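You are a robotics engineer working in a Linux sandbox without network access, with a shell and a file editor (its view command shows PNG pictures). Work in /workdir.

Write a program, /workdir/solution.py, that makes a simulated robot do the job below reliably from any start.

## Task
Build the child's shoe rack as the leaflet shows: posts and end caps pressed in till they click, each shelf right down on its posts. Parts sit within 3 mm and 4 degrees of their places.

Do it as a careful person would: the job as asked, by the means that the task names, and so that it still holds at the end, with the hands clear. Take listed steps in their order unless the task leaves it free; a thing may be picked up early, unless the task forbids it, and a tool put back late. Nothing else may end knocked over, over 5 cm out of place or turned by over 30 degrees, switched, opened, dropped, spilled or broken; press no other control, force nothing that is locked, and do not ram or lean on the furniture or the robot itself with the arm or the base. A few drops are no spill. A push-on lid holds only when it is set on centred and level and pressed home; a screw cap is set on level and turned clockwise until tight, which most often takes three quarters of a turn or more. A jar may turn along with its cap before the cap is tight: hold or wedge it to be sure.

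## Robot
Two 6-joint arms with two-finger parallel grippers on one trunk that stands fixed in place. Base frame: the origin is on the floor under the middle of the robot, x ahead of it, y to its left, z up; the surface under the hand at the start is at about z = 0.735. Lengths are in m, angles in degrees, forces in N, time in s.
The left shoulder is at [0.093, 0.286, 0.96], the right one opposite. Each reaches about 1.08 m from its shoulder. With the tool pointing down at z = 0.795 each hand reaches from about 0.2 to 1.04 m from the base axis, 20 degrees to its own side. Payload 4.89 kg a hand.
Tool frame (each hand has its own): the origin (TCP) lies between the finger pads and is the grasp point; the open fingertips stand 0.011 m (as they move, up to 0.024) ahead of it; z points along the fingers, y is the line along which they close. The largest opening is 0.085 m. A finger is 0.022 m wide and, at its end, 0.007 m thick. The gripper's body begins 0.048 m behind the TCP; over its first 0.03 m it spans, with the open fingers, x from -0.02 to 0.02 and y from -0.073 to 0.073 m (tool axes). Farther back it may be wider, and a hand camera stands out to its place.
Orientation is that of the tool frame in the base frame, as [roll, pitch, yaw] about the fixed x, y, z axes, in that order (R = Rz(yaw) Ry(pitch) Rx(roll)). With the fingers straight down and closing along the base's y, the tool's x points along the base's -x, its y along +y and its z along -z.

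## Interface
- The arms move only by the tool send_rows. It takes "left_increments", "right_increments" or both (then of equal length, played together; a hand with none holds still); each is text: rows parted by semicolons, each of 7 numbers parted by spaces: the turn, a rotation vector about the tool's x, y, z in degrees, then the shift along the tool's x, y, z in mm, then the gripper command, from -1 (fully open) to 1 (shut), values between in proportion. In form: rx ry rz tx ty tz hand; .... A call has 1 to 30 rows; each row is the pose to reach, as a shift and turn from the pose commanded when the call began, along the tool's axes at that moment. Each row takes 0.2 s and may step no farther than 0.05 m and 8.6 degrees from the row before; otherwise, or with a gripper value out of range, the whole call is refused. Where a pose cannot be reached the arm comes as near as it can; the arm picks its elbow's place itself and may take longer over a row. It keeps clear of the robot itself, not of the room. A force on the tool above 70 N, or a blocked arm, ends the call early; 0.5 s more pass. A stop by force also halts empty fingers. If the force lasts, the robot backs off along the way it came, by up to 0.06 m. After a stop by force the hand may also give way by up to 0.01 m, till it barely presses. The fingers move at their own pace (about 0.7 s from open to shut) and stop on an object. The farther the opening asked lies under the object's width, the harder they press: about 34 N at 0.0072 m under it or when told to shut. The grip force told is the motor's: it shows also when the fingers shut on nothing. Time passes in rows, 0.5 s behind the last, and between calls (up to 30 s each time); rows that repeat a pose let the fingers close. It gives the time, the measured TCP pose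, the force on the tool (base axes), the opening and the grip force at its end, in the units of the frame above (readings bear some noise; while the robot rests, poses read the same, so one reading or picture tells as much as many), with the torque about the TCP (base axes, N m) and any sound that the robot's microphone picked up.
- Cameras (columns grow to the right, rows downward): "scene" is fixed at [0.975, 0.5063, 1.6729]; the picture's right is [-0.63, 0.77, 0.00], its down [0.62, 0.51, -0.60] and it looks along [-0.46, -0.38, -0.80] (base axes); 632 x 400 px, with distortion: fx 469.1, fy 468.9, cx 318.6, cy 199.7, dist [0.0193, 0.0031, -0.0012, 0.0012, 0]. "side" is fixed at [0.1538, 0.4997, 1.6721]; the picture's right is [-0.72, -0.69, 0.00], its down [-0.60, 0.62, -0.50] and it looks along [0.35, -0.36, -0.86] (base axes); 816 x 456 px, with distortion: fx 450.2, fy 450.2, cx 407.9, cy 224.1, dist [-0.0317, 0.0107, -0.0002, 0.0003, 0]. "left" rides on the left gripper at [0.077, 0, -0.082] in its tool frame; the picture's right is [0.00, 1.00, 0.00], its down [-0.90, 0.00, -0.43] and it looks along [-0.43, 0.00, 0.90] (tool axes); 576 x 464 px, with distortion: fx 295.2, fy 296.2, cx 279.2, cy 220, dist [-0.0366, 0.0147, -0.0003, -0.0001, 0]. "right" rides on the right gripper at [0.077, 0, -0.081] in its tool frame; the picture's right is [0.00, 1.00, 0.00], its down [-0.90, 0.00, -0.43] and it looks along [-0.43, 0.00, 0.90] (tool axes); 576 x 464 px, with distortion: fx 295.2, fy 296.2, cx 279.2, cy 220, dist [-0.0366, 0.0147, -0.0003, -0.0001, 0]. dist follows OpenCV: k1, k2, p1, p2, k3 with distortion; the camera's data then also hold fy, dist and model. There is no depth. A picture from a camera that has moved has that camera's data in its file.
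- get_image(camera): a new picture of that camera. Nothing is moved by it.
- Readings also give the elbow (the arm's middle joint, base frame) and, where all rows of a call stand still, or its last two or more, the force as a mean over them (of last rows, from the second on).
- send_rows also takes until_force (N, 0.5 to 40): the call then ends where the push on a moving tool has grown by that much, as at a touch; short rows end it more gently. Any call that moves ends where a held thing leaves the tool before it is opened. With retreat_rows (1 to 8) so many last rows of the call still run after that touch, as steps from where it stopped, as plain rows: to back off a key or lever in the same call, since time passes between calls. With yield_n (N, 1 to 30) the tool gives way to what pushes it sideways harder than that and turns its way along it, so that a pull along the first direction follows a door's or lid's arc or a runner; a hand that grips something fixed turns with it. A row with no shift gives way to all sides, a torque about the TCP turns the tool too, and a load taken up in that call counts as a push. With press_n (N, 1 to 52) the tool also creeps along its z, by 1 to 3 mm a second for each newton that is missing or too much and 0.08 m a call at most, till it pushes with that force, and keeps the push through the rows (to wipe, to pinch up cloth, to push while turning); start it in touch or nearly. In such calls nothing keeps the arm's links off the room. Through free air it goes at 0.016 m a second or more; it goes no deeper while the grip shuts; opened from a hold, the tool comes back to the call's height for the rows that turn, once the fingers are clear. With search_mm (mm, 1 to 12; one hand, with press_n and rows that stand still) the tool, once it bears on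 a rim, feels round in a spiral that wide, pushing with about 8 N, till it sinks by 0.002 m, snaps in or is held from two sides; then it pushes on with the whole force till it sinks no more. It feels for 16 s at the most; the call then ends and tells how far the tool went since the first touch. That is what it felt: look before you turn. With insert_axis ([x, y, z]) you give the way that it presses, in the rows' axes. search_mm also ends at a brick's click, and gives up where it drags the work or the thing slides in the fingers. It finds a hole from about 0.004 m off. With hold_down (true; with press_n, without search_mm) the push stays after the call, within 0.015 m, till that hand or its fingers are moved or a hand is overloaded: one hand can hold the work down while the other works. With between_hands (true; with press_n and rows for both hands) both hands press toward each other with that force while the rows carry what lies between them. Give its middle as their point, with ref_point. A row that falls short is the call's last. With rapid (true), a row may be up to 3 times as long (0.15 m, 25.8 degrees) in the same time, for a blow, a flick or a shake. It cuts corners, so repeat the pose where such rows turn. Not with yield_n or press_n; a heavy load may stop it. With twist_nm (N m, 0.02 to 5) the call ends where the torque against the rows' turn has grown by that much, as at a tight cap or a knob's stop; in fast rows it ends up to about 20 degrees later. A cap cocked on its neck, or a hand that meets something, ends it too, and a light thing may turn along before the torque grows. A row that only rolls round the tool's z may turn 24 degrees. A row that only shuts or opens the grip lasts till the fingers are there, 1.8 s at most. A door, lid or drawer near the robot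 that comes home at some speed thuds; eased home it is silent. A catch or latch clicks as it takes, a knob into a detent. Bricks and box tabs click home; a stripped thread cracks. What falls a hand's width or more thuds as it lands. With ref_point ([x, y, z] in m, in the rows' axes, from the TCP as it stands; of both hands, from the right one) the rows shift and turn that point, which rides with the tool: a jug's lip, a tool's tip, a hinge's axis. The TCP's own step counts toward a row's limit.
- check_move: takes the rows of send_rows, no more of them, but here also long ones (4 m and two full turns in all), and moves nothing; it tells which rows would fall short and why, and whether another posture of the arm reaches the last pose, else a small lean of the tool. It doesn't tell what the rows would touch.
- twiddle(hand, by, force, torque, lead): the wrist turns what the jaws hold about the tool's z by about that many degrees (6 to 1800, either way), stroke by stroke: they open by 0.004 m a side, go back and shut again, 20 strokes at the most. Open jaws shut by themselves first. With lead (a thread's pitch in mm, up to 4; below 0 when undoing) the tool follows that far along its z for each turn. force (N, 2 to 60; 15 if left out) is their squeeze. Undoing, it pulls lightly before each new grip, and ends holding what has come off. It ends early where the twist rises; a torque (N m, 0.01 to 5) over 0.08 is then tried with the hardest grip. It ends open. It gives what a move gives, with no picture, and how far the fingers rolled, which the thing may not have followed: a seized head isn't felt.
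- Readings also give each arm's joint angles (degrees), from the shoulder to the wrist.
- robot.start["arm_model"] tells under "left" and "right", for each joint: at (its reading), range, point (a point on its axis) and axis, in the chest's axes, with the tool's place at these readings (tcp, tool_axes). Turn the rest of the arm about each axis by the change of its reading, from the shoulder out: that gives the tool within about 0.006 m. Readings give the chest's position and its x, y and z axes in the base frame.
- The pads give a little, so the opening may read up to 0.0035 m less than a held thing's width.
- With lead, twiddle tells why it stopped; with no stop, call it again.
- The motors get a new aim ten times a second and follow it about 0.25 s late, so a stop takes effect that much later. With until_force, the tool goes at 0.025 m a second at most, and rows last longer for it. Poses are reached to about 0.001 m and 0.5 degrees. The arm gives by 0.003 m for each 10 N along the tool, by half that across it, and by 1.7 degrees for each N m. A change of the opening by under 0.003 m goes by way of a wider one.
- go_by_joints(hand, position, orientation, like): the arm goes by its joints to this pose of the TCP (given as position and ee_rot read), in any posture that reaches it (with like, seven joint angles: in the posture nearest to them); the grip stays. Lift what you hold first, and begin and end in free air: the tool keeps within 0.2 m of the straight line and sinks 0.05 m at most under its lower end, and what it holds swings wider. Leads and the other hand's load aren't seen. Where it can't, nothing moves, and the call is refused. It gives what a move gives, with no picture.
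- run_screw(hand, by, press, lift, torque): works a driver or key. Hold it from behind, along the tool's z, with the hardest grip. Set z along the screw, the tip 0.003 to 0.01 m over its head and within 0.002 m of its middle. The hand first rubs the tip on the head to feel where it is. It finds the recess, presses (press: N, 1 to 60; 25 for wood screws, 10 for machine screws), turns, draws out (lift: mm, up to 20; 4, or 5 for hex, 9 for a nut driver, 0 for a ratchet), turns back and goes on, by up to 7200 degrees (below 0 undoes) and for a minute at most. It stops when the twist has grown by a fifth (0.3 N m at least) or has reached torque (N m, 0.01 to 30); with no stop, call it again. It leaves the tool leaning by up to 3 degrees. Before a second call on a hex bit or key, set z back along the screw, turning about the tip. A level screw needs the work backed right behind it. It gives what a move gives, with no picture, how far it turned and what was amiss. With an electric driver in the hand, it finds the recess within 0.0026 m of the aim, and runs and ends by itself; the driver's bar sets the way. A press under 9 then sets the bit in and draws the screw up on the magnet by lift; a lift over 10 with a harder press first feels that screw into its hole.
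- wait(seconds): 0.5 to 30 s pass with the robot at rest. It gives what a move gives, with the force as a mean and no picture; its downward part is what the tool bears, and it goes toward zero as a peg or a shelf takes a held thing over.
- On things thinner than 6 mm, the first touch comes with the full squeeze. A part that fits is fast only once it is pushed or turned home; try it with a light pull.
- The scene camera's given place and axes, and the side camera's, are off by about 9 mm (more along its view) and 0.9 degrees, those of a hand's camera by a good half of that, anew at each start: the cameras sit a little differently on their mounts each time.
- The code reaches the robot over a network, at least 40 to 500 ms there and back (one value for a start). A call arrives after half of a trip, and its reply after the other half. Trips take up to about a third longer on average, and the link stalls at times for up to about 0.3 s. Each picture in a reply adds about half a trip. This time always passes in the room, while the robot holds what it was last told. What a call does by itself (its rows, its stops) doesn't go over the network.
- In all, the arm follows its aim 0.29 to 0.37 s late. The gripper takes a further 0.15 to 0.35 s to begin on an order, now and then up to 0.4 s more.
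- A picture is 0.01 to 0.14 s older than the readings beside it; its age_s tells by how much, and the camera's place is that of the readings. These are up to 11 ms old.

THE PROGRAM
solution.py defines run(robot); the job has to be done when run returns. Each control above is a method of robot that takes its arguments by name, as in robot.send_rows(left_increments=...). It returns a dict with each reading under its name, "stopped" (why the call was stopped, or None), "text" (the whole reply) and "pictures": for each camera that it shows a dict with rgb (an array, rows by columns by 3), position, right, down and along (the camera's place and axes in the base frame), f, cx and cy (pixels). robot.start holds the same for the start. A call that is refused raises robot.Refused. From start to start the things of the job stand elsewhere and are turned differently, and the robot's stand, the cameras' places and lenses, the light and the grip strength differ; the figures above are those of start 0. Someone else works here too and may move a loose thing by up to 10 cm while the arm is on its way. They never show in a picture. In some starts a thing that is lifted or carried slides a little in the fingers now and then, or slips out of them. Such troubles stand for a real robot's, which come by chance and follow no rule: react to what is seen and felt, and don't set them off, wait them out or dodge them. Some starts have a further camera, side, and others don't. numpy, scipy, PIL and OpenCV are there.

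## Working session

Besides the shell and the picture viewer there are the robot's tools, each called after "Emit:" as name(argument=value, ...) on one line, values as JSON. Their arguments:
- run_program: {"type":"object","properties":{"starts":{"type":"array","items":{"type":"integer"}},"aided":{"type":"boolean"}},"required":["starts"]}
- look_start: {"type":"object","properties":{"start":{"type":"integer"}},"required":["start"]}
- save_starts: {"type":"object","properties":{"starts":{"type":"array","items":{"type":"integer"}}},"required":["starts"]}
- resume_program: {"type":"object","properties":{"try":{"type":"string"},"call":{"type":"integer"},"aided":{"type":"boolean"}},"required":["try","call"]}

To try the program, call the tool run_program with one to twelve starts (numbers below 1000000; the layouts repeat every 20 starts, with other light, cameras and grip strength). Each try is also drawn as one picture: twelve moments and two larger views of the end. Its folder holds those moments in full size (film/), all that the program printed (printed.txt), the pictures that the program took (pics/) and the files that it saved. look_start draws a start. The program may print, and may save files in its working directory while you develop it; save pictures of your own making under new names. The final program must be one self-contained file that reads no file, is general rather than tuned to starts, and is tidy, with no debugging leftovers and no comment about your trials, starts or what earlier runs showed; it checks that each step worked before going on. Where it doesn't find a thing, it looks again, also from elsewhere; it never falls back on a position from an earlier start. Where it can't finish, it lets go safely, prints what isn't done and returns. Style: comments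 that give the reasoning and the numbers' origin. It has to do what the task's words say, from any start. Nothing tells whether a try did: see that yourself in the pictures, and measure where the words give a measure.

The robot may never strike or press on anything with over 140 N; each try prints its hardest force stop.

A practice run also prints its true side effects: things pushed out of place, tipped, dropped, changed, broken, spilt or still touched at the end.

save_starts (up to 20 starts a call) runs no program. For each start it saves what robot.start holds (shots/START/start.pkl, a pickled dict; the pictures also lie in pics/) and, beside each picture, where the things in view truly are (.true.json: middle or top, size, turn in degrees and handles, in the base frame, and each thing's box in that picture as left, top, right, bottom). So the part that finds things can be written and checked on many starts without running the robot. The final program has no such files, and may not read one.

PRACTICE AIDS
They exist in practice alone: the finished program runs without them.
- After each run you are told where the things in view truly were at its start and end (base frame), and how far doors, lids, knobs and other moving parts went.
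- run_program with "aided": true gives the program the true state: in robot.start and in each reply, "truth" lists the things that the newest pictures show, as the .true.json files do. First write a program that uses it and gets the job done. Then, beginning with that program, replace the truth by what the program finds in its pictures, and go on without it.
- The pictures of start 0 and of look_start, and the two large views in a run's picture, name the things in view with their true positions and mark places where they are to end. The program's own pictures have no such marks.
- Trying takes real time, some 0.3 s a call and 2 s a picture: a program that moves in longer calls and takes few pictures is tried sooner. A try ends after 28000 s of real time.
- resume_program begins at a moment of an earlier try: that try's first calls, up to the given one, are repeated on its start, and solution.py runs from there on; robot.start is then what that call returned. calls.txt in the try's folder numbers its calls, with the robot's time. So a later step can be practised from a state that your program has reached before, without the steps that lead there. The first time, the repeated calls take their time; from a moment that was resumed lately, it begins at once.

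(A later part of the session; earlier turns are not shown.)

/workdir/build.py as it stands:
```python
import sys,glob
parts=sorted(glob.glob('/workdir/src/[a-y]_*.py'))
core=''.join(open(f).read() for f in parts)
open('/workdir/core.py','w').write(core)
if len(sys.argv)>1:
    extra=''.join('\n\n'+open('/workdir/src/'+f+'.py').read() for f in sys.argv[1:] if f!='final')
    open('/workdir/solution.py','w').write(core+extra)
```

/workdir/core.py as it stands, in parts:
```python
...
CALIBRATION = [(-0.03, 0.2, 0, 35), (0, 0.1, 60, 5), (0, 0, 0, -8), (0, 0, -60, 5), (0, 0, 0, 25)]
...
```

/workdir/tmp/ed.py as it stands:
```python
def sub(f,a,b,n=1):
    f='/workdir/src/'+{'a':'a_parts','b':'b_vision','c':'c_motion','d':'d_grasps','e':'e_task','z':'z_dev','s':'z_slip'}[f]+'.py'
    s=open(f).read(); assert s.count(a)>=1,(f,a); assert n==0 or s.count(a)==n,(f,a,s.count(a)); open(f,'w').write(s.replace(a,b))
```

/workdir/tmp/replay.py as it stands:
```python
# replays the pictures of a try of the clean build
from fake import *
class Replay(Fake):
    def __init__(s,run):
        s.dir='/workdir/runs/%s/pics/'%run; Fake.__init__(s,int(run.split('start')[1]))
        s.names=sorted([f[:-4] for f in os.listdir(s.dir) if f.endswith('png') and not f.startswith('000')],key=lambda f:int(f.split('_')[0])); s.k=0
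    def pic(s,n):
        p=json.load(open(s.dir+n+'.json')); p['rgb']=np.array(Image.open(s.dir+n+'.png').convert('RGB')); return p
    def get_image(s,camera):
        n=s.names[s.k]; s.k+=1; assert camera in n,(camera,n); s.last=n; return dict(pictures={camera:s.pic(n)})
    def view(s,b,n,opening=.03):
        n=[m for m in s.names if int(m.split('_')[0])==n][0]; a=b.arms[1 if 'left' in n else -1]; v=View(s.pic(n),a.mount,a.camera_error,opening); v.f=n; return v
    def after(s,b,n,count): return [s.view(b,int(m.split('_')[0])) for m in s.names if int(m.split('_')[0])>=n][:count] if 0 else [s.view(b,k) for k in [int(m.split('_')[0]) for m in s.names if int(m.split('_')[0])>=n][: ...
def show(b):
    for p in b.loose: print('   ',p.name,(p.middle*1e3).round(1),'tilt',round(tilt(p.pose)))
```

```bash
cd /workdir && sed -n '1,450p' src/e_task.py
```

```text
# ------------------------------------------------------------------ the job

LOOK_WIDTH = 0.03             # nearly shut fingers hide the least of a picture
# Places (x, y) over the left half of the table to look from, for a first and a second round.
# The fingertips hide what lies ahead of the camera, so some are beyond the posts.
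LOOKOUTS = [((0.06, 0.08), (0.16, 0.3), (-0.14, 0.3), (-0.14, 0.06)),
            ((-0.2, 0.18), (-0.02, 0.36), (0.22, 0.35), (0.2, 0.1))]
# Places (x, y) to look at, and the left hand's yaw and pitch, for measuring how its camera sits.
CALIBRATION = [(-0.03, 0.2, 0, 35), (0, 0.1, 60, 5), (0, 0, 0, -8), (0, 0, -60, 5), (0, 0, 0, 25)]
# Turns of the hand for close looks; the later ones look into the gap behind the rack.
SIDES = [down(*angles) for angles in ((0, 20, 22), (0, -5, 0), (0, 20, -22), (0, 40, 0), (0, 0, 30), (0, 0, -30),
                                      (90, 0, 0), (-90, 0, 0), (90, -20, 0), (-90, -20, 0), (90, 20, 0), (0, -20, 0))]
# How a held part may have moved since the last look, along and about the tool's axes.
# The flat pads centre it in y and hardly let it turn; it slides along z.
PLAY = {'post': (0.001, 0.001, 0.003, 0.3, 0.3, 0.001),
        'cap': (0.001, 0.001, 0.002, 0.1, 0.2, 0.001),
        'shelf': (0.002, 0.001, 0.004, 1, 1, 1)}
FARTHEST_SLIDE = {'post': 38, 'cap': 16, 'shelf': 23}   # in mm; then it is past the fingertips
LEVEL_SHELF = (0.01, 0.01, 0.001, 0.05, 0.05, 3)
ANY_WAY = (0.004, 0.004, 0.004, 3, 3, 3)
# A mouth takes in what is aimed within 0.002. After a miss the aim is measured anew and then
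# varied, first along the tool's x: there the camera's slanting view is the least sure.
AIMS = [(0, 0), (0, 0), (0.0017, 0), (-0.0017, 0), (0, 0.0017), (0, -0.0017), (0.0034, 0), (-0.0034, 0)]
PATIENCE = 8                  # steps in a row, with no part fitted, before giving up; twice that while they go well


class Builder:
    """Knows where the parts lie and what has been built, and does the steps."""

    def __init__(self, robot):
        self.robot = robot
        self.sounds = []                      # what was heard since the last peg was fitted
        self.arms = {1: Arm(robot, 'left', self.sounds), -1: Arm(robot, 'right', self.sounds)}
        self.arm = self.arms[1]               # the one at work; the other waits aside
        # Until the kit has been seen, the table between the hands is the place to look at.
        self.layout = frame((*(self.arms[1].pose + self.arms[-1].pose)[:2, 3] / 2, TABLE))
        self.leaflet = frame()                # on the floor, out of the way, until it is measured from above
        self.rack = None                      # pose of the bottom shelf
        self.level = 0                        # index of the top shelf so far
        self.fitted = set()                   # (level, corner) of the pegs that are home
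        self.loose, self.blocks = [], []
        self.first_views = []                 # of the table before anything could fall
        self.mistakes = []                    # places where a peg seemed to be and was not
        self.tackled = []                     # places from which a part was to be set out
        self.setbacks = 0                     # steps since a part was last fitted

    # ---- what stands where

    def shelf_at(self, level):
        return Part(SHELVES[level], shifted(self.rack, UP * STOREY * level))

    def peg_at(self, level, corner):
        foot = apply(self.shelf_at(level).pose, CORNERS[corner] + UP * (RIM - DEPTH))
        return Part(PEGS[level], frame(foot))

    def empty_sockets(self):
        return [corner for corner in range(4) if (self.level, corner) not in self.fitted]

    def built(self):
        if self.rack is None:
            return []
        return [self.shelf_at(k) for k in range(self.level + 1)] + [self.peg_at(*key) for key in self.fitted]

    def spare(self, kind):
        return [part for part in self.loose if part.kind == kind]

    def missing(self, kind):
        """How many posts or caps are neither in the rack nor known to lie somewhere."""
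        return COUNT[kind] - sum(part.kind == kind for part in self.built() + self.loose)

    def room(self, without=None):
        parts = [part for part in self.built() + self.loose + self.blocks if part not in (without, self.arm.load)]
        return Room(self.layout, self.leaflet, parts, self.arms[-self.arm.side])

    def side_of(self, point):
        return 1 if apply(inv(self.layout), point)[1] > 0 else -1

    def on_table(self, points):
        """Whether a part can be there; a margin leaves out the bright strip along the table's edge."""
        local = apply(inv(self.layout), points)
        return ((local[..., 0] > TABLE_EDGE + 0.025) & (abs(local[..., 1]) < WALL)
                & (from_leaflet(self.leaflet, points) > 0.003))

    def over_board(self, point):
        return on_board(apply(inv(self.layout), point))

    def astray(self, part):
        """A cap off the board can't be measured from one view, so like a fallen part it is set out first."""
        return part.fallen or part.kind == 'cap' and not self.over_board(part.middle)

    # ---- getting about

    def travel(self, goal, width=None):
        """Take the working hand to goal by a clear way; False if there is none."""
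        arm = self.arm
        corners = self.room().route(arm, goal, arm.opening if arm.load else max(width, arm.opening))
        if corners is None:
            return False
        if not arm.load:
            arm.width = width
        arm.move(*corners, stride=CARRY if arm.load else 0.04)
        if norm(arm.pose[:3, 3] - goal[:3, 3]) > 0.012:
            raise Trouble('the hand was stopped on its way')
        return True

    def park(self):
        """Beside the board's end, above the finished rack, and short of the wall."""
        goals = [frame(apply(self.layout, (x, 0.36 * self.arm.side, 0.45)), down()) for x in (-0.1, -0.05, 0.0)]
        if not any(self.travel(goal, LOOK_WIDTH) for goal in goals) and self.arm.pose[2, 3] > TABLE + TALLEST + 0.03:
            self.arm.move(goals[1], stride=CARRY)   # hemmed in by the margins; up here the straight way is free

    def use(self, side):
        if side != self.arm.side:
            self.park()
            self.arm = self.arms[side]

    def look_at(self, point, distance, axes):
        """A view with point in its middle, or None if the hand cannot go there."""
        camera = axes @ self.arm.mount[:3]
        goal = frame(point - camera[:, 2] * distance - camera[:, 3], axes)
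        # At full stretch the hand may get in from aside and then be unable to rise above the rack.
        way_up = between(goal, shifted(goal, UP * max(0, TABLE + TALLEST - goal[2, 3])), 0.03)
        if self.room().allows(self.arm, way_up, 0.003, LOOK_WIDTH) is None:
            return None
        return self.arm.look() if self.travel(goal, LOOK_WIDTH) else None

    def look_down_at(self, point, distance):
        """The camera leans 25 degrees, so at a pitch of 25 it looks straight down."""
        for farther, pitch in itertools.product((0, 0.1, 0.2), (25, 10, 0, -10, -20, 40)):
            view = self.look_at(point, distance + farther, down(0, pitch))
            if view:
                return view
        raise Trouble('there is no place to look from')

    def look_round(self, point, distances, without=None):
        """Up to four views of a point from different sides, with nothing in the line of sight."""
        views, room = [], self.room(without)
        for axes in SIDES:
            for distance in distances:
                sight = point - np.arange(0.05, distance, 0.01)[:, None] * (axes @ self.arm.mount[:3, 2])
                view = len(views) < 4 and room.gap(sight) > 0.01 and self.look_at(point, distance, axes)
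                if view:
                    views.append(view)
                    break
        if len(views) < 2:
            raise Trouble('there are not two places to look from')
        return views

    # ---- finding things

    def locate_shelf(self, views, shelf, free=range(4), least=0.5):
        """Measure a level shelf; if it isn't where it was, search round about."""
        pose, share = fit(views, marks(shelf, free), shelf.pose, LEVEL_SHELF)
        if share < 0.8:   # a fit one slat off still explains half of the outline
            guess = search_shelf(views[0], shelf.name, shelf.middle, (0.3, 0.3))
            other = fit(views, marks(shelf, free), guess, LEVEL_SHELF)
            if other[1] > share + 0.05:
                pose, share = other
        if share < least:
            raise Trouble(f'the {shelf.name} shelf is not clearly seen')
        shelf.pose = levelled(pose)

    def locate_rack(self, views):
        top = self.shelf_at(self.level)
        self.locate_shelf(views, top, self.empty_sockets(), 0.4)
        self.rack = shifted(top.pose, -UP * STOREY * self.level)

    def find_shelves(self):
        """Find the three shelves on the board; the bottom one stays where it is."""
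        for x, y in ((0, 0), (0, 0), (0, 0.2), (0, -0.2), (0.15, 0), (-0.12, 0)):
            view = self.look_down_at(apply(self.layout, (x, y, 0)), 0.58)
            middle = np.array([*view.place[:2], TABLE + BOARD + RIM])
            found = [fit([view], marks(Part(name, None)), search_shelf(view, name, middle),
                         (0.01, 0.01, 0.01, 0.05, 0.05, 3), reaches=(7, 5, 3, 2)) for name in SHELVES]
            poses = [frame((*pose[:2, 3], middle[2]), turn('z', heading(pose))) for pose, _ in found]
            if found[0][1] > 0.5:
                self.rack = poses[0]
                if not self.blocks:
                    self.layout = shifted(self.rack, -UP * (RIM + BOARD))
            if min(share for _, share in found) > 0.5:
                self.loose = [Part(name, pose) for name, pose in zip(SHELVES[1:], poses[1:])]
                return
        raise Trouble('the three shelves were not found')

    def calibrate(self):
        """Measure how this hand's camera sits on its mount, and how high the shelves lie.

        It is off by some 5 mm and half a degree, and a socket needs 2 mm. Only the true
        mounting lets the shelves lie still between views with the hand turned and tipped.
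        """
        arm = self.arm
        for _ in range(3):
            views = []
            for x, y, yaw, pitch in CALIBRATION:
                for short in (0, 0.04, 0.08, 0.12):   # where the kit lies far off, the arm has to aim short
                    point = apply(self.layout, (x - short, y * arm.side, 0.03))
                    view = self.look_at(point, 0.37, down(yaw * arm.side, pitch))
                    if view:
                        views.append(view)
                        break
            shelves = [self.shelf_at(0)] + self.spare('shelf')
            pairs = list(itertools.product(views, range(len(shelves))))

            def shelf_pose(x, k):
                return shelves[k].pose @ twist([*x[7 + 3 * k:9 + 3 * k], x[6], 0, 0, x[9 + 3 * k]])

            sights = [(view, pieces, cue, lambda x, view=view, k=k: inv(view.told @ twist(x[:6])) @ shelf_pose(x, k))
                      for view, k in pairs for pieces, cue in marks(shelves[k])]
            spread = [0.005] * 3 + [0.01] * 3 + [0.01] + [0.01, 0.01, 0.03] * len(shelves)
            x, tally = track(sights, spread, (15, 11, 8, 5, 3, 2))
            hits, visible = tally[::2].T
            if len(views) >= 4 and np.all((hits > 0.5 * visible) | (visible < 150)):
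                arm.camera_error = x[:6]
                for k, shelf in enumerate(shelves):
                    shelf.pose = shelf_pose(x, k)
                self.rack = shelves[0].pose
                self.layout[2, 3] = self.rack[2, 3] - RIM - BOARD
                return
            self.find_shelves()   # one of them has been moved meanwhile
        raise Trouble(f'the {arm.name} camera could not be calibrated')

    def find_loose_shelf(self, views, shelf):
        """Most likely it lies flat on the board, under where it was last seen."""
        shelf.pose = frame((*shelf.middle[:2], self.rack[2, 3]), turn('z', heading(shelf.pose)))
        views = sorted(views, key=lambda view: -colour_mask(view, shelf.name).sum())[:5]
        pose, share = fit(views, marks(shelf), shelf.pose, (0.01, 0.01, 0.002, 1, 1, 3))
        if share < 0.75:
            guess = search_fallen_shelf(views, shelf.name, shelf.middle + UP * 0.06)
            guesses = [guess @ frame((0, slats * SLAT_PITCH, 0)) @ way_up for slats in (0, 1, -1)
                       for way_up in (frame(), frame(UP * 2 * HOLD['shelf'][0], turn('x', 180)))]
            pose, share = max([(pose, share + 0.02)] + [fit(views, marks(shelf), guess, ANY_WAY, reaches=(5, 3, 2))
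                                                        for guess in guesses], key=lambda found: found[1])
        if share < 0.4:
            raise Trouble(f'the {shelf.name} shelf is not to be found')
        shelf.pose = pose
        if not shelf.fallen:
            shelf.pose = levelled(pose)

    def spots(self, views, kind, floor):
        """(score, place, best views) for the spots that may be a post's dark top or a cap.

        floor: the height over the table on or a little above which the peg rests.
        """
        lowest = floor + (0.132 if kind == 'post' else 0.012)
        spots = []
        for score, place, best in find_spots(views, kind, apply(self.layout, UP * lowest), 0.056):
            if self.on_table(place) and all(norm((place - other[1]) * (1, 1, 0.3)) > 0.016 for other in spots):
                spots.append((score, place, best))
        return spots[:30]

    def doubt_about(self, peg):
        """What recent mistakes at its place take off a find's rating. They lapse: the close look may have erred."""
        return 0.15 * min(sum(norm(peg.middle - place) < 0.02 for place in self.mistakes[-5:]), 2)

    def add_best(self, rated, least):
        """Take as many of these (rating, part) pairs as are missing; two pegs can't be in one place."""
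        def core(peg):
            return apply(peg.pose, np.linspace(UP * 0.008, UP * (LENGTH[peg.kind] - 0.008), 16))

        rated = [(rating - self.doubt_about(part), part) for rating, part in rated]
        for rating, part in sorted(rated, key=lambda pair: -pair[0]):
            alone = all(cdist(core(part), core(other)).min() > 0.013   # a peg's width, less the errors of two
                        for other in self.built() + self.loose if other.kind != 'shelf')
            if rating > least and alone and self.missing(part.kind):
                self.loose.append(part)

    def standing_posts(self, views, floor):
        """(rating, post) pairs. A small top is sooner matched by chance than a long side, so it rates less."""
        looks, rated = [(POST_TOP, 'dark')], []
        for score, top, best in self.spots(views, 'post', floor):
            pose = frame(top - UP * LENGTH['post'])
            pose, share = fit(best, looks, pose, (0.003, 0.003, 0.003, 0.01, 0.01, 0.01), reaches=(3, 2))
            rated.append(((score + share) / 2 - 0.15, Part('post', frame(pose[:3, 3]))))
        return rated

    def rods(self, views):
        """A finder of fallen posts that is blind to those known to stand: seen aslant, they look fallen too."""
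        standing = [part for part in self.built() + self.loose if part.kind == 'post' and not part.fallen]
        return Rods([view.without(solids(standing), 1) for view in views], self.layout[2, 3])

    def fallen_posts(self, views, floor):
        """(rating, post) pairs. What looked like one before any could fall, such as the board's edge, is none."""
        now, before = self.rods(views), self.rods(self.first_views)
        return [(now.score(rod[None])[0] - max(before.score(rod[None])[0] - 0.1, 0),
                 Part('post', peg_pose('post', rod[:3], rod[3:] * np.copysign(1, rod[5]))))
                for rod in now.find(self.layout[2, 3] + floor + 0.025, self.on_table)]

    def cap_at(self, views, place, without=None):
        """(share seen, cap) for a spot."""
        gap = self.room(without).gap
        pose, share = fit_cap(views, 'white' if self.over_board(place) else 'any', place, gap)
        pose = peg_pose('cap', Part('cap', pose).middle, pose[:3, 2])
        afloat = gap(apply(pose, CLOUD['cap']))
        return share, Part('cap', shifted(pose, -UP * afloat * (abs(afloat) < 0.007)))

    def caps_off_board(self, views):
        """(rating, cap) pairs for the specks on the table that no known thing explains."""
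        known = solids(self.built() + self.loose + self.blocks) + [apply(self.leaflet, CARD[0])]
        rated = []
        for score, place, best in self.spots([view.without(known, 4) for view in views], 'speck', 0):
            if not self.over_board(place):
                share, cap = self.cap_at(best, np.r_[place[:2], self.layout[2, 3] + 0.016])
                rated.append(((score + share) / 2, cap))
        return rated

    def find_pegs(self, views, floor, doubt):
        """Add the missing posts and caps that rest at about that height over the table.

        doubt lowers the bar; a close look will tell.
        """
        if self.missing('post'):
            self.add_best(self.standing_posts(views, floor), 0.65)
        if self.missing('post'):   # a known post's top in one view and anything in another would make a ghost
            tops = [apply(part.pose, POST_TOP[0]) for part in self.built() + self.loose if part.kind == 'post']
            rated = self.standing_posts([view.without(tops, 2) for view in views], floor)
            self.add_best(rated + (self.fallen_posts(views, floor) if self.first_views else []), 0.4 - doubt / 2)
        if self.missing('cap'):
            self.add_best([self.cap_at(best, place) for _, place, best in self.spots(views, 'cap', floor)
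                           if self.over_board(place)], 0.58 - doubt)
        if self.missing('cap') and self.first_views and not floor:
            self.add_best(self.caps_off_board(views), 0.55 - doubt / 2)

    def search(self):
        """Look over the table with both hands, and if need be over the rack, and find every part anew.

        Gives the views of the table.
        """
        views = []
        # The same views would tell the same again; turned by the golden angle, the offset never repeats.
        aside = turn('z', 137 * self.setbacks)[:, 0] * 0.035 * (self.setbacks > 1)
        for lookouts, doubt in zip(LOOKOUTS, (-0.14, 0)):   # rather more views than a doubtful find
            for side in (self.arm.side, -self.arm.side):
                self.use(side)
                if not self.arm.camera_error.any():
                    self.calibrate()
                views += [self.look_down_at(apply(self.layout, aside + (x, y * side, 0)), 0.52) for x, y in lookouts]
            self.loose = self.spare('shelf')
            self.locate_rack(sorted(views, key=lambda view: norm(view.place - self.rack[:3, 3]))[:3])
            for shelf in self.loose:
                self.find_loose_shelf(views, shelf)
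            self.find_pegs(views, 0, doubt)
            kind = PEGS[self.level]
            if self.level and self.missing(kind):
                above = self.shelf_at(self.level).middle + UP * LENGTH[kind]
                self.find_pegs(self.look_round(above, (0.28, 0.24)), STOREY * self.level + BOARD, doubt)
            if not any(map(self.missing, COUNT)):
                return views
        if self.first_views:
            self.find_pegs(views, 0, 0.26)
        return views

    def take_stock(self):
        """Find every part of the kit, and from the posts the blocks that they stand in."""
        self.arm = self.arms[-1]
        self.use(1)
        self.find_shelves()
        views = self.search()
        if self.missing('post'):
            raise Trouble('not all posts were found')
        feet = np.array(sorted((post.pose[:3, 3] for post in self.spare('post')), key=lambda foot: foot[1]))
        row = feet[-1] - feet[0]
        axes = turn('z', np.degrees(np.arctan2(-row[0], row[1])))
        if max(np.ptp(feet @ axes[:, 0]), np.ptp(feet[:, 2])) > 0.01:
            raise Trouble('what seemed to be the posts does not stand in one row')
        self.blocks = [Part('block', frame(four.mean(0) - UP * BLOCK_FLOOR, axes)) for four in (feet[:4], feet[4:])]
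        # Unlike the shelves, the blocks stay put: they tell best where the board is.
        self.layout = frame((*(feet.mean(0) - axes[:, 0] * BLOCKS_AHEAD)[:2], self.layout[2, 3]), axes)
        kit = solids(self.built() + self.loose + self.blocks)
        self.leaflet = search_leaflet([view.without(kit, 8) for view in views],
                                      self.layout @ frame((LEAFLET_AHEAD, 0, 0)))
        self.first_views = views

    def study(self, part):
        """Measure a fallen peg from close by and from several sides, for its height above all."""
        views = self.look_round(part.middle, (0.22, 0.32, 0.42), part)
        if part.kind == 'cap':
            floor = part.middle[2] - self.layout[2, 3] - 0.03
            spots = self.spots(views, 'cap', floor) if self.over_board(part.middle) else []
            places = [place for _, place, _ in spots if norm(place - part.middle) < 0.025]   # it may have rolled
            places = [part.middle + part.pose[:3, 2] * 0.003] + places[:1]
            share, cap = max((self.cap_at(views, place, part) for place in places), key=lambda found: found[0])
            part.pose = cap.pose
        else:
            rods = self.rods(views)
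            rod = np.r_[part.middle, part.pose[:3, 2]]
            for view in views:
                rod = rods.refine(rod, view.place)
            share, part.pose = rods.score(rod[None])[0] + 0.15, peg_pose('post', rod[:3], rod[3:])
        if share < 0.5:
            self.mistakes.append(part.middle)
            raise Trouble(f'no {part.name} lies where one seemed to')

    def locate(self, view, part):
        """Measure a shelf or an upright peg from close by, wherever within 0.12 it now is."""
        if part.fallen:
            pose, share = fit([view], marks(part), part.pose, ANY_WAY, reaches=(4, 3))
            if share < 0.3:
                raise Trouble(f'the {part.name} is not where it was')
            part.pose = pose
            return
        if part.kind == 'shelf':
            return self.locate_shelf([view], part)
        height = LENGTH['post'] if part.kind == 'post' else 0.023
        corner, size = window(apply(part.pose, UP * height), (0.14, 0.14))
        others = [other.middle for other in self.loose + self.built() if other is not part]
        guesses = [shifted(part.pose, spot - apply(part.pose, UP * height))
                   for _, spot in peaks(spot_scores(view, part.kind, corner, size), corner, 0.2, 0.02)]
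        guesses = [guess for guess in guesses if norm(Part(part.kind, guess).middle - others, axis=1).min() > 0.015]
        for guess in sorted(guesses, key=lambda guess: moved(guess, part.pose, part.kind))[:3] + [part.pose]:
            pose, share = fit([view], marks(part)[:1], guess, (0.004, 0.004, 0.0005, 0.01, 0.01, 0.01))
            if share > 0.65 - self.doubt_about(part):   # found here again despite the doubt, it needs less proof
                part.pose = frame(pose[:3, 3])
                return
        self.mistakes.append(part.middle)
        raise Trouble(f'the {part.name} is not where it was')

    def inspect(self, reach):
        """Look at the part in the fingers, which may have slid, and update grip.

        Gives the view, with what the part covers marked as hidden.
        """
        arm, part = self.arm, self.arm.load
        view = arm.look()
        looks = [(SOLID['cap'], 'any')] if part.kind == 'cap' else marks(part)
        pose = likeliest([view], looks, [shifted(view.tool @ frame((0, aside / 1000, 0)) @ arm.grip, -UP * slide / 1000)
                                         for aside in range(-4, 5) for slide in range(-5, FARTHEST_SLIDE[part.kind])])
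        part.pose, share = fit([view], looks, pose, PLAY[part.kind], view.tool, (reach, reach, 2))
        if share < 0.35:
            arm.move(arm.pose)   # a new reading tells whether it has fallen out
            raise Trouble(f'the {part.name} lies badly in the fingers')
        arm.grip = inv(view.tool) @ part.pose
        return view.without(solids([part]), 2)

    # ---- handling

    def free_places(self, part, hand=None):
        """Poses at which a part can be put down with room all round, the nearest first.

        A cap belongs on the board, where it shows against the wood; a post must not topple off the table.
        With hand given, places follow for a peg that is held too far over to be stood up and is laid down.
        """
        if part.kind == 'shelf':
            places = [(x, y * side, BOARD + RIM) for side in (1, -1) for x in (-0.105, -0.09) for y in (0.303, 0.33)]
        else:
            places = [(x, y * side, BOARD) for side in (1, -1) for x in (-0.12, -0.06, 0) for y in (0.24, 0.3, 0.36)]
        if part.kind == 'post':
            places += [(x, y * side, 0) for side in (1, -1) for x in (0.16, 0.22) for y in (0.3, 0.36, 0.42)]
        room = self.room(part)
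```

```bash
cd /workdir && sed -n '451,887p' src/e_task.py
```

```text
        poses = sorted((frame(place, self.layout[:3, :3]) for place in apply(self.layout, places)),
                       key=lambda pose: norm(pose[:3, 3] - part.middle))
        if part.kind == 'shelf':
            poses = [pose @ frame(axes=turn('x', 180 * part.overturned)) for pose in poses]
            return [pose for pose in poses if room.gap(apply(pose, CLOUD['shelf']) + UP * 0.006) > 0.005]
        free = [pose for pose in poses if room.gap(apply(pose, [UP * 0.045, UP * 0.1])) > 0.04]
        if hand is None:
            return free[:6]
        level = np.cross(hand[:3, 1], UP) / norm(hand[:2, 1])
        ring = lathe([(LENGTH[part.kind] / 2 + 0.02, 0.03)])
        roomy = [pose[:3, 3] + UP * WIDTH[part.kind] / 2 for pose in free if room.gap(apply(pose, ring)) > 0.015]
        return free[:6] + [peg_pose(part.kind, middle, way * level) for middle in roomy[:3] for way in (1, -1)]

    def plan_grasp(self, part, seat):
        """The handiest grasp that is clear of all else and can take the part to seat or a free place.

        Gives the hand's pose in the part's frame, the shifts that lead away from there, and the opening;
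        or None. A stray peg may lie in a narrow place. All else is entered square and lifted straight.
        """
        arm, room, wide = self.arm, self.room(part), APPROACH_WIDTH[part.kind]
        choices, stray = grasps(part, seat is None), seat is None and part.kind != 'shelf'
        narrow = min(wide, WIDTH[part.kind] + 0.007)
        tries = [(0.005, wide), (0.003, wide), (0.0005, wide), (0.0002, narrow)]
        if stray:   # at last the fingertips may touch something: they go down softly
            tries = [(0.0012, wide), (0.0002, narrow), (-0.0015, narrow)]
        for margin, width in tries:
            for pose, grasp in choices:
                hand, way = pose @ grasp, [pose[:3, 2] * np.copysign(STANDOFF, pose[2, 2])]
                joints = room.allows(arm, [hand], margin, width)
                lying = hand if stray and (part.kind == 'cap' or width < wide) else None
                if joints is None or not any(
                           room.allows(arm, [end, shifted(end, (0.02, 0, 0.05))], 0, wide, joints=joints) is not None
                           for place in (self.free_places(part, lying) if seat is None else [seat])
                           for end in carrying_poses(part.kind, pose, hand, place)):
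                    continue
                if stray:   # it may touch things, and is measured to 0.003: so much is taken off its size
                    balls = np.vstack([finger_balls(width), HAND_BALLS])
                    cloud = apply(pose, CLOUD[part.kind][::7])
                    way = room.way_out(np.vstack([np.c_[apply(hand, balls[:, :3]), balls[:, 3]],
                                                  np.c_[cloud, np.full(len(cloud), -0.003)]]), pose[:3, 2])
                    if way is None:
                        continue
                corners = [hand] + [shifted(hand, shift) for shift in way + [way[-1] + UP * 0.14]]
                if (room.allows(arm, through(corners, 0.02), margin, width) is not None
                        and room.route(arm, corners[-2], width)):
                    part.pose = pose
                    return grasp, way, width
        return None

    def approach(self, part, seat, plan):
        """Bring the hand before a part; gives the plan that holds once two looks have shown it in one place."""
        arm = self.arm
        for _ in range(6):
            before, (grasp, way, width) = part.pose, plan
            if not self.travel(shifted(part.pose @ grasp, way[-1]), width):
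                raise Trouble(f'there is no clear way to the {part.name}')
            if len(way) > 1:   # a stray peg has just been studied; one more view would tell nothing new
                arm.move(*[shifted(part.pose @ grasp, shift) for shift in way[:1:-1]], until_force=10)
                arm.settle(shifted(part.pose @ grasp, way[1]), within=0.001)
                return plan
            self.locate(arm.look(), part)
            if moved(before, part.pose, part.kind) < 0.004:
                before = part.pose
                arm.settle(shifted(part.pose @ grasp, 0.8 * way[0]), within=0.001)
                self.locate(arm.look(), part)
                if moved(before, part.pose, part.kind) < 0.002:
                    return plan
            plan = self.plan_grasp(part, seat)
            if plan is None:
                break
        raise Trouble(f'the {part.name} has been moved')

    def pick(self, part, seat, side):
        """Grasp and lift a part, by choice with the hand on this side; False if neither has room."""
        for side in (side, -side):
            self.use(side)
            plan = self.plan_grasp(part, seat)
            if plan:
                break
        else:
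            return False
        arm, (grasp, way, _) = self.arm, self.approach(part, seat, plan)
        hold = part.pose @ grasp
        untouched = arm.move(*[shifted(hold, shift) for shift in way[:-1][:1]], hold, stride=0.005, until_force=10)
        if untouched and arm.pose[2, 3] > hold[2, 3] + 0.002:   # the move has merely ended short
            arm.move(hold, stride=SLOW, until_force=10)
        if arm.pose[2, 3] > hold[2, 3] + 0.003:
            raise Trouble(f'the fingers met something on their way to the {part.name}')
        arm.grip = centred(inv(arm.pose) @ part.pose, grasp, part.kind)
        arm.set_fingers(0)
        width = WIDTH['post' if part.kind == 'cap' and part.overturned else part.kind]   # by its stem
        if abs(arm.opening - width) > 0.003:
            self.mistakes += [part.middle] * (arm.opening < width / 2)
            raise Trouble(f'the fingers closed to {arm.opening:.3f} on the {part.name}')
        arm.load = part
        arm.move(*[shifted(arm.pose, shift) for shift in (way if len(way) > 1 else [UP * STANDOFF])], stride=CARRY)
        return True

    def release(self):
        arm = self.arm
        kind, arm.load = arm.load.kind, None
        # The pads held it midway: as far as it seemed to lie aside, the camera sits aside.
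        arm.camera_error[0] -= apply(arm.grip, UP * HOLD[kind][0])[1] * (kind == 'post')
        arm.set_fingers(APPROACH_WIDTH[kind])
        arm.rise(STANDOFF)

    def carrying_poses(self, seat):
        arm = self.arm
        return carrying_poses(arm.load.kind, arm.pose @ arm.grip, arm.pose, seat)

    def carry(self, seats, height, aside=0):
        """Take the load over the first seat that can be reached, and give that seat."""
        arm, room = self.arm, self.room()
        for seat in seats:
            for home in self.carrying_poses(seat):
                ahead = np.r_[-home[:2, 0], 0] / norm(home[:2, 0])
                if (room.allows(arm, [home], 0, APPROACH_WIDTH[arm.load.kind]) is not None
                        and self.travel(shifted(home, UP * height + ahead * aside))):
                    return seat
        raise Trouble(f'there is no clear way for the {arm.load.name}')

    def carry_inward(self, side):
        """Take a cap round the rack's corner to that end of it, to be raised there.

        The caps lie at the table's edge, and from the rack's height one bounces a long way.
        """
        arm, room = self.arm, self.room()
        x, y, z = apply(inv(self.rack), arm.pose[:3, 3])
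        bend, end = side * np.maximum((0.13, 0.23), side * y)   # level with the rack's end, and a hand beyond it
        load = apply(arm.grip, CLOUD['cap'])
        for wide in (x, x - 0.02, x - 0.04):
            places = [(wide, y, z), (wide, bend, z), (wide + 0.08, end, z), (0, end, z)]
            corners = [frame(place, arm.pose[:3, :3]) for place in apply(self.rack, places)]
            way = through([arm.pose] + corners, 0.02)
            if x < -0.05 and room.allows(arm, way, 0.003, arm.opening, load) is not None:
                arm.move(*corners, stride=CARRY)
                return

    def put_down(self):
        """Set the load down on a free place, till it touches, and let go."""
        arm, part = self.arm, self.arm.load
        seat = self.carry(self.free_places(part, arm.pose), 0.04)
        arm.move(shifted(arm.pose, -UP * 0.055), stride=SLOW, until_force=4)
        part.pose = arm.pose @ arm.grip
        if not part.fallen:
            part.pose = frame((*part.pose[:2, 3], seat[2, 3]), seat[:3, :3])
        self.release()

    def hand_over(self):
        """Pass a post or shelf to the other hand, which takes it from the far side and so has it the other way up."""
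        giver, taker, part = self.arm, self.arms[-self.arm.side], self.arm.load
        middle, grasp = UP * LENGTH.get(part.kind, 0) / 2, grasp_of(*HOLD[part.kind], down())
        # Each hand's pose relative to one that would be in line with the part, at its middle.
        axis = giver.grip[:3, 2] * np.sign(giver.grip[2, 2])
        offset = {giver: inv(frame(apply(giver.grip, middle), swing(UP, axis)))}
        wide = 0.05
        if part.kind == 'shelf':   # all four fingers pass between the slats, so the two pairs keep apart
            wide, grasp = 0.034, shifted(grasp, (0.036, 0, 0))
        offset[taker] = frame(axes=down()) @ shifted(grasp, -middle)
        # The hands meet high enough for a shelf on edge to clear the rack, and 40 degrees off the line of
        # the shoulders, along which the wrists would be singular. Each comes and goes pointing down.
        facing = {arm: frame((0.5, 0, TABLE + TALLEST + 0.13), down(40, 0, -90 * arm.side)) for arm in offset}
        hold, before = [{arm: facing[arm] @ frame(-UP * back) @ offset[arm] for arm in offset} for back in (0, 0.06)]
        above = {arm: frame(pose[:3, 3] + (0, 0.1 * arm.side, 0.08), down(40) @ offset[arm][:3, :3])
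                 for arm, pose in before.items()}
        if not self.travel(above[giver]):
            raise Trouble(f'there is no clear way for the {part.name}')
        giver.move(hold[giver], stride=CARRY)
        giver.settle(hold[giver], within=0.001)
        taker.width = wide
        taker.move(above[taker], before[taker])
        taker.settle(before[taker], within=0.001)
        if taker.move(hold[taker], stride=0.005, until_force=10):
            taker.set_fingers(0)
        taken = abs(taker.opening - WIDTH[part.kind]) < 0.003
        leaver = giver if taken else taker
        leaver.load = None
        leaver.set_fingers(wide)
        leaver.move(before[leaver], above[leaver])
        self.arm = leaver
        self.attempt(self.park)
        if taken:
            taker.load, taker.grip = part, inv(grasp)
        self.arm = self.arms[-leaver.side]
        self.arm.move(above[self.arm], stride=CARRY)
        part.pose = self.arm.pose @ self.arm.grip
        if not taken:
            raise Trouble(f'the other hand did not get hold of the {part.name}')

    def push(self, home, forces):
        """Lower the hand toward the height home, and give how far above it the hand ends.

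        A chamfer can stop a push that would go on, so it is repeated while it gains way.
        The fingers hold about 23 N along a post; the forces stay below that.
        """
        arm = self.arm
        for count, force in enumerate(forces):
            before = arm.pose[2, 3]
            arm.move(shifted(arm.pose, UP * (home - 0.012 - before)), stride=SLOW, until_force=force)
            short = arm.pose[2, 3] - home
            if self.clicked() or (count and not 0.001 < short < DEPTH / 2 and before - arm.pose[2, 3] < 0.001):
                break
        return short

    def clicked(self):
        return any('snap' in sound or 'click' in sound for sound in self.sounds)

    def insert(self, seat_now):
        """Bring the load over its seat (a function of the rack's pose) and push it in."""
        arm, part = self.arm, self.arm.load
        for aim in AIMS:
            # A peg waits 0.02 beyond its socket, so as not to hide it from the camera.
            self.carry([seat_now()], DEPTH + 0.028, 0.02 * (part.kind != 'shelf'))
            self.locate_rack([self.inspect(3)])
            offset = turn('z', heading(arm.pose)) @ (*aim, 0)
            for _ in range(3):
                leading = apply(arm.grip, CORNERS if part.kind == 'shelf' else [UP * 0])
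                home = shifted(self.carrying_poses(seat_now())[0], offset)
                arm.settle(shifted(home, UP * (DEPTH + 0.004)), leading, 0.001 if part.kind == 'shelf' else 0.0006)
                before = arm.grip
                self.inspect(2)   # a wider search could take the socket's rim for the post's foot
                if moved(before, arm.grip, part.kind) < 0.002:
                    break
            if abs(self.push(self.carrying_poses(seat_now())[0][2, 3], (10, 13, 16, 19))) < DEPTH / 3 or self.clicked():
                part.pose = seat_now()
                return self.release()
            arm.rise(0.025)
        raise Trouble(f'the {part.name} does not go in')

    def press(self, point, force):
        """Press with the shut fingertips on point; gives how far above it they stop."""
        arm = self.arm
        tip = frame(point + UP * TIP, down())
        if not self.travel(shifted(tip, UP * 0.025), 0):
            self.use(-arm.side)
            arm = self.arm
            if not self.travel(shifted(tip, UP * 0.025), 0):
                raise Trouble('there is no room to press')
        arm.settle(shifted(tip, UP * 0.018), within=0.0015)
        for _ in range(2):
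            arm.move(shifted(arm.pose, -UP * 0.03), stride=SLOW, until_force=force)
            if self.clicked():
                break
        short = arm.pose[2, 3] - tip[2, 3]
        arm.rise(0.03)
        return short

    def roll_aside(self, part):
        """Draw a part away from what leaves no room for a finger, with the shut fingertips on its top.

        A peg rolls half as far as the tips go, and they are 0.022 wide: so a stroke is short.
        False if there is no room for that either.
        """
        self.use(self.side_of(part.middle))
        arm, room, cloud = self.arm, self.room(part), apply(part.pose, CLOUD[part.kind])
        top = cloud[cloud[:, 2] > cloud[:, 2].max() - 0.0015].mean(0)
        # The room is measured a little higher up, or the board under it would be the nearest thing.
        bearings = sorted(range(0, 360, 30), key=lambda angle: -room.gap(cloud + turn('z', angle) @ (0.008, 0, 0.02)))
        strokes = itertools.product(bearings[:4], (0.006, 0.002, -0.003), (0, 20, -20, 40, -40), (0, 180))
        for bearing, behind, roll, flip in strokes:
            axes, way = down((bearing + flip + 180) % 360 - 180, 0, roll), turn('z', bearing)[:, 0]
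            start = frame(top - way * behind - axes @ (0, -0.007 * np.sign(axes[2, 1].round(3)), TIP), axes)
            stroke = way * 2 * (behind + 0.008)
            corners = [shifted(start, by) for by in (UP * 0.02, UP * 0, stroke, stroke + UP * 0.02)]
            if room.allows(arm, through(corners, 0.01), 0.0005, 0) is not None and self.travel(corners[0], 0):
                arm.settle(corners[0], within=0.001)
                arm.move(shifted(start, -UP * 0.006), stride=SLOW, until_force=3)
                arm.move(shifted(arm.pose, stroke - UP * 0.001), stride=SLOW)
                arm.rise(0.02, SLOW * 2)
                part.pose = shifted(part.pose, stroke / 2)
                return True
        return False

    # ---- the steps

    def set_out(self, part):
        """Put a part that can't be taken straight to its seat on a free place, upright if the hold allows."""
        self.use(self.side_of(part.middle))
        was_astray = self.astray(part)
        if part.kind == 'cap' or part.kind == 'post' and was_astray:
            self.study(part)
        if was_astray and not self.astray(part):
            return
        # As long as it stays where it is, grasping and rolling take turns.
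        tried = sum(norm(part.middle - place) < 0.006 for place in self.tackled)
        self.tackled.append(part.middle)
        if tried % 2 and self.roll_aside(part):
            return
        if not self.pick(part, None, self.side_of(part.middle)):
            if not self.roll_aside(part):
                raise Trouble(f'there is no room to get at the {part.name}')
            return
        grip = self.arm.grip
        if part.kind == 'shelf' and tilt(grip) < 5 and norm(grip[:2, 3]) < 0.008:
            self.hand_over()   # it is overturned; held askew or off its middle, it is first laid flat as it is
        self.put_down()

    def turn_over(self, post):
        """Draw a post from its socket and stand it on a free place, the other way up.

        Its ends look alike, but only one of them clicks in; after a fall it may be the wrong one.
        """
        if not self.pick(post, post.pose, self.side_of(post.middle)):
            raise Trouble('there is no room to grasp the post')
        self.hand_over()
        self.put_down()

    def in_block(self, part):
        return any(np.all(abs(apply(inv(block.pose), part.pose[:3, 3])) < (0.006, 0.1, 0.01)) for block in self.blocks)

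    def fit_peg(self, pegs):
        """Put one of these posts or caps into an empty socket and see that it is home."""
        def effort(part, corner):
            """Posts that stand free go first, and none round the rack; the working hand's side, far before near."""
            socket = self.peg_at(self.level, corner)
            side = self.side_of(socket.middle)
            across = side * (socket.middle[1] - part.middle[1])
            return (moved(part.pose, socket.pose, part.kind) > 0.02, self.in_block(part), across > 0.29,
                    side != self.arm.side, corner, abs(across + 0.08))

        def seat():
            return shifted(self.peg_at(self.level, corner).pose, UP * PROUD[part.kind])

        part, corner = min(itertools.product(pegs, self.empty_sockets()), key=lambda pair: effort(*pair))
        socket = self.peg_at(self.level, corner)
        off = part.middle - socket.middle
        if norm(off[:2]) > 0.004 or off[2] > DEPTH / 2:   # else it has fallen right into the socket
            if not self.pick(part, seat(), self.side_of(socket.middle)):
                return self.set_out(part)
            if part.kind == 'cap':
                self.carry_inward(self.side_of(socket.middle))
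            self.insert(seat)
        if not self.clicked():   # it is in, and a push from above can be harder than the grip allows
            short = self.press(np.r_[part.middle[:2], socket.pose[2, 3] + LENGTH[part.kind]], 30)
            if not self.clicked() and part.kind == 'post' and abs(short) < 0.004:
                return self.turn_over(part)
            if not self.clicked():
                raise Trouble(f'a {part.name} stands {short * 1000:.0f} mm proud and has not clicked')
        self.sounds.clear()
        self.loose.remove(part)
        self.fitted.add((self.level, corner))

    def fit_shelf(self, part):
        """Put the next shelf on the four posts and see that it is right down."""
        off = apply(inv(self.shelf_at(self.level + 1).pose), apply(part.pose, CORNERS))
        fallen_into_place = np.all(abs(abs(off) - abs(CORNERS[0])) < (0.004, 0.004, DEPTH * 0.7))
        if part.overturned or not fallen_into_place:
            self.use(self.side_of(part.middle))
            if part.fallen:
                return self.set_out(part)
            view = self.look_down_at(self.shelf_at(self.level + 1).middle, 0.26)
            self.locate_rack([view])
            # The shelf must meet the posts' tops, which may stand a little off their feet.
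            tops = [(lathe([(0.0078, DEPTH - RIM)], corner)) for corner in CORNERS]
            seat = self.shelf_at(self.level + 1).pose
            pose, share = fit([view], [(tops, 'dark')], seat, (0.002, 0.002, 0.0003, 0.01, 0.01, 0.5), reaches=(4, 2))
            offset = inv(seat) @ pose if share > 0.5 else np.eye(4)
            self.locate(self.look_down_at(part.middle, 0.3), part)
            if not self.pick(part, seat, self.arm.side):
                return self.set_out(part)
            self.insert(lambda: self.shelf_at(self.level + 1).pose @ offset)
        for _ in range(4):
            seat = self.shelf_at(self.level + 1)
            view = self.look_down_at(seat.middle, 0.22)
            part.pose, share = fit([view], marks(seat), part.pose, (0.003, 0.003, 0.005, 2, 2, 1))
            corners = apply(part.pose, CORNERS)
            if share < 0.6:
                break
            if corners[:, 2].max() - seat.middle[2] < 0.0025:   # the task allows 0.003
                self.loose.remove(part)
                self.level += 1
                return
            self.press(corners[corners[:, 2].argmax()] + UP * RIM, 25)
        raise Trouble(f'the {part.name} shelf is not right down on its posts')

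    def step(self):
        """Do the next thing that the leaflet asks for, or what that needs first."""
        kind = PEGS[self.level]
        pegs = self.spare(kind)
        strays = [peg for peg in pegs if self.astray(peg)]
        standing = [peg for peg in pegs if peg not in strays]
        if strays and (self.setbacks < 3 or not standing):   # one that is hard to get at may wait its turn
            self.set_out(strays[self.setbacks % len(strays)])
        elif not self.empty_sockets():
            self.fit_shelf(next(part for part in self.loose if part.name == SHELVES[self.level + 1]))
        elif standing:
            self.fit_peg(standing)
        else:
            raise Trouble(f'a {kind} is nowhere to be seen')

    def attempt(self, action, *arguments, **named):
        """Do something and tell whether it went well. A fit that finds nothing may raise ValueError."""
        try:
            action(*arguments, **named)
        except (Trouble, self.robot.Refused, ValueError) as trouble:
            print(f'Trouble: {trouble}.')
            return False
        return True

    def stand_clear(self):
        """Put down or let go what the working hand holds, and rise above all that may have fallen."""
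        arm = self.arm
        if arm.load and not self.attempt(self.put_down) and arm.load:
            # With no free place to go to, it is lowered where it is till it rests on something.
            self.attempt(arm.move, shifted(arm.pose, -UP * 0.35), stride=0.005, until_force=4)
        arm.load = None
        if arm.width == 0:
            self.attempt(arm.set_fingers, min(arm.opening + 0.012, OPEN))
        for arm in self.arms.values():
            if arm.pose[2, 3] < TABLE + TALLEST + 0.04:
                self.attempt(arm.rise, TABLE + TALLEST + 0.05 - arm.pose[2, 3], 0.04)

    def to_do(self):
        """Names of the parts that are not yet fitted."""
        pegs = [PEGS[level] for level in range(3) for corner in range(4) if (level, corner) not in self.fitted]
        return [f'{name} shelf' for name in SHELVES[self.level + 1:]] + pegs

    def build(self):
        """Work through the leaflet; after any trouble, look at everything anew."""
        sure = False
        while self.to_do() and self.setbacks < PATIENCE * (1 + sure):
            before = self.to_do()
            if not sure:
                self.stand_clear()
                if self.setbacks > 1:   # the arm's own posture may be what hinders it
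                    self.attempt(self.park)
                sure = self.attempt(self.search if self.blocks else self.take_stock)
            sure = sure and self.attempt(self.step)
            self.setbacks = self.setbacks + 1 if self.to_do() == before else 0
        self.stand_clear()
        self.attempt(self.park)


def run(robot):
    builder = Builder(robot)
    builder.build()
    print('Not fitted: ' + ', '.join(builder.to_do()) if builder.to_do() else 'The shoe rack is built.')
```

```bash
cd /workdir && cat tmp/ed.py tmp/r tmp/rstock.sh tmp/rblur.sh && cat > tmp/e1.py <<'EOF'
from ed import sub
sub('e', """        arm = self.arm
        for _ in range(3):
            views = []
            for x, y, yaw, pitch in CALIBRATION:""", """        arm = self.arm
        for least in (0.5, 0.45, 0.4):   # glare can cost a shelf much of its outline; a moved one keeps a third
            views = []
            for x, y, yaw, pitch in CALIBRATION:""")
sub('e', "np.all((hits > 0.5 * visible) | (visible < 150))", "np.all((hits > least * visible) | (visible < 150))")
EOF
tmp/r tmp/e1.py && python3 build.py && python3 build.py final
```

```text
def sub(f,a,b,n=1):
    f='/workdir/src/'+{'a':'a_parts','b':'b_vision','c':'c_motion','d':'d_grasps','e':'e_task','z':'z_dev','s':'z_slip'}[f]+'.py'
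    s=open(f).read(); assert s.count(a)>=1,(f,a); assert n==0 or s.count(a)==n,(f,a,s.count(a)); open(f,'w').write(s.replace(a,b))
#!/bin/bash
cd /workdir; python3 -c "
import sys; sys.path.insert(0,'/workdir/tmp'); sys.argv=sys.argv[1:]; exec(open(sys.argv[0]).read())" "$@"
export OMP_NUM_THREADS=1 OPENBLAS_NUM_THREADS=1
tmp/r tmp/stock.py $1 200 201 202 203 204 205 > tmp/o1.txt 2>&1 & tmp/r tmp/stock.py $1 206 207 208 209 210 211 > tmp/o2.txt 2>&1; wait; cat tmp/o1.txt tmp/o2.txt | cut -c1-190
export OMP_NUM_THREADS=1 OPENBLAS_NUM_THREADS=1
tmp/r tmp/blur.py tmp/o1.pkl 042_start42 042_start43 & tmp/r tmp/blur.py tmp/o2.pkl 042_start55 042_start59; wait; tmp/r tmp/blur.py show tmp/o1.pkl tmp/o2.pkl
```

```bash
cd /workdir && cat tmp/stock.py && for m in asis bright; do echo == $m; bash tmp/rstock.sh $m; done
```

```text
# first survey of clean-build tries, as is / blurred / noisier / with colour cast
from replay import *
from blur import blur_of
import core
mode=sys.argv[1]
class Stress(Replay):
    def pic(s,n):
        p=Replay.pic(s,n); h='left' if 'left' in n else 'right'; im=p['rgb'].astype(np.float32); rng=np.random.default_rng(s.k)
        if mode=='blur': im=cv2.GaussianBlur(im,(0,0),np.sqrt(max(1.35**2-blur_of(s.start['pictures'][h]['rgb'])**2,.01)))+rng.normal(0,1.2,im.shape)
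        if mode=='dark': im=im*.75+rng.normal(0,2.5,im.shape)
        if mode=='bright': im=im*1.2
        if mode=='warm': im=im*(1.05,1,.94)
        if mode=='cold': im=im*(.95,1,1.06)
        p['rgb']=im.clip(0,255).astype(np.uint8); return p
_t=core.track; CAL=[]
def tr(s,spread,r):
    x=_t(s,spread,r)
    if len(spread)>6: CAL.append(round(min(h/v for h,v in x[1][::2].tolist() if v>=150),2))
    return x
core.track=tr
AB=Builder.add_best; RT=[]
def ab(s,rated,least):
    n=len(s.loose); AB(s,rated,least); new=s.loose[n:]
    if rated: RT.append('%s+%d %s|%s'%(rated[0][1].kind,len(new),new and '%.2f'%min(r for r,p in rated if p in new),'%.2f'%max([r for r,p in rated if min(norm((p.middle-t['centre'])[:2]) for t in T)>.02]+[0])))
Builder.add_best=ab
for k in sys.argv[2:]:
    run=sorted(glob.glob('runs/*_start%s/pics/006*.png'%k))[0].split('/')[1] if 0 else [r[5:] for r in sorted(glob.glob('runs/*_start'+k))][0]
    T=[t for h in('scene','side') if os.path.exists(f'shots/{k}/pics/000_{h}.true.json') for t in json.load(open(f'shots/{k}/pics/000_{h}.true.json'))['things']]
    R=Stress(run); b=Builder(R); CAL.clear(); RT.clear(); res=''
    try: b.take_stock()
    except (AssertionError,Trouble) as e: res='STOP '+str(e)
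    err={kind:max([min(norm(p.middle-t['centre']) for t in T)*1e3 for p in b.spare(kind)]+[0]) for kind in('post','cap')}
    print(mode,k,R.last,res,'cal',CAL,*RT,'err %.1f %.1f'%(err['post'],err['cap']),'leaf',((inv(b.layout)@b.leaflet)[:2,3]*1e3).round(),round(heading(b.leaflet)),flush=True)
== asis
asis 200 052_right  cal [0.79, 0.77] post+8 0.80|0.41 cap+4 0.88|0.00 err 2.2 1.3 leaf [173. -52.] 4
asis 201 051_right  cal [0.75, 0.79] post+8 0.71|0.35 cap+4 0.87|0.05 err 2.7 1.8 leaf [181.  68.] 6
asis 202 067_right  cal [0.36, 0.62, 0.82] post+8 0.75|0.30 cap+4 0.84|0.31 err 2.4 0.9 leaf [184. -59.] -8
asis 203 052_right  cal [0.76, 0.57] post+8 0.73|0.47 cap+4 0.84|0.00 err 1.8 1.0 leaf [166. -48.] -1
asis 204 051_right  cal [0.76, 0.83] post+8 0.79|0.44 cap+4 0.83|0.07 err 3.1 1.9 leaf [188. -59.] 14
asis 205 052_right  cal [0.71, 0.71] post+8 0.81|0.37 cap+4 0.74|0.00 err 3.2 2.3 leaf [162.  56.] 2
asis 206 052_right  cal [0.75, 0.6] post+8 0.81|0.30 cap+4 0.85|0.00 err 1.5 2.2 leaf [186. -63.] 8
asis 207 051_right  cal [0.79, 0.71] post+8 0.83|0.52 cap+4 0.88|0.00 err 3.4 1.4 leaf [145. -84.] 0
asis 208 051_right  cal [0.56, 0.54] post+6 0.66|0.34 post+2 0.61|0.34 cap+4 0.85|0.07 err 4.0 1.6 leaf [141.  40.] -2
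asis 209 053_right  cal [0.85, 0.82] post+8 0.77|0.43 cap+4 0.82|0.00 err 1.6 1.5 leaf [191.  13.] -13
asis 210 052_right  cal [0.82, 0.7] post+8 0.76|0.34 cap+4 0.82|0.00 err 1.8 1.2 leaf [172. 104.] 0
asis 211 051_right  cal [0.77, 0.61] post+8 0.67|0.33 cap+4 0.76|0.25 err 1.7 1.4 leaf [188.  77.] -13
== bright
bright 200 052_right  cal [0.79, 0.78] post+8 0.76|0.41 cap+4 0.80|0.00 err 2.2 1.4 leaf [173. -52.] 4
bright 201 051_right  cal [0.72, 0.78] post+8 0.71|0.35 cap+4 0.82|0.00 err 2.7 1.7 leaf [181.  68.] 6
bright 202 067_right  cal [0.35, 0.61, 0.83] post+8 0.75|0.28 cap+4 0.84|0.29 err 2.4 1.0 leaf [184. -59.] -8
bright 203 052_right  cal [0.76, 0.52] post+8 0.73|0.47 cap+4 0.85|0.00 err 1.7 0.9 leaf [166. -48.] -1
bright 204 051_right  cal [0.76, 0.83] post+8 0.78|0.44 cap+4 0.85|0.00 err 3.1 1.9 leaf [188. -59.] 14
bright 205 052_right  cal [0.7, 0.7] post+8 0.81|0.38 cap+4 0.84|0.00 err 3.4 2.2 leaf [162.  56.] 2
bright 206 052_right  cal [0.73, 0.65] post+8 0.81|0.28 cap+4 0.79|0.00 err 1.6 2.5 leaf [186. -63.] 8
bright 207 051_right  cal [0.79, 0.71] post+8 0.81|0.57 cap+4 0.89|0.00 err 3.3 1.4 leaf [145. -84.] 0
bright 208 008_left STOP the hand was stopped on its way cal [] err 0.0 0.0 leaf [-498.  -31.] 0
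bright 209 053_right  cal [0.84, 0.81] post+8 0.76|0.34 cap+4 0.83|0.09 err 1.5 1.6 leaf [190.   9.] -13
bright 210 052_right  cal [0.82, 0.69] post+8 0.76|0.31 cap+4 0.74|0.00 err 1.8 1.1 leaf [172. 104.] 0
bright 211 054_right STOP the hand was stopped on its way cal [0.76, 0.61] post+7 0.72|0.33 post+1 0.64|0.34 cap+3 0.84|0.19 err 1.6 1.6 leaf [-450.  -30.] 0
```

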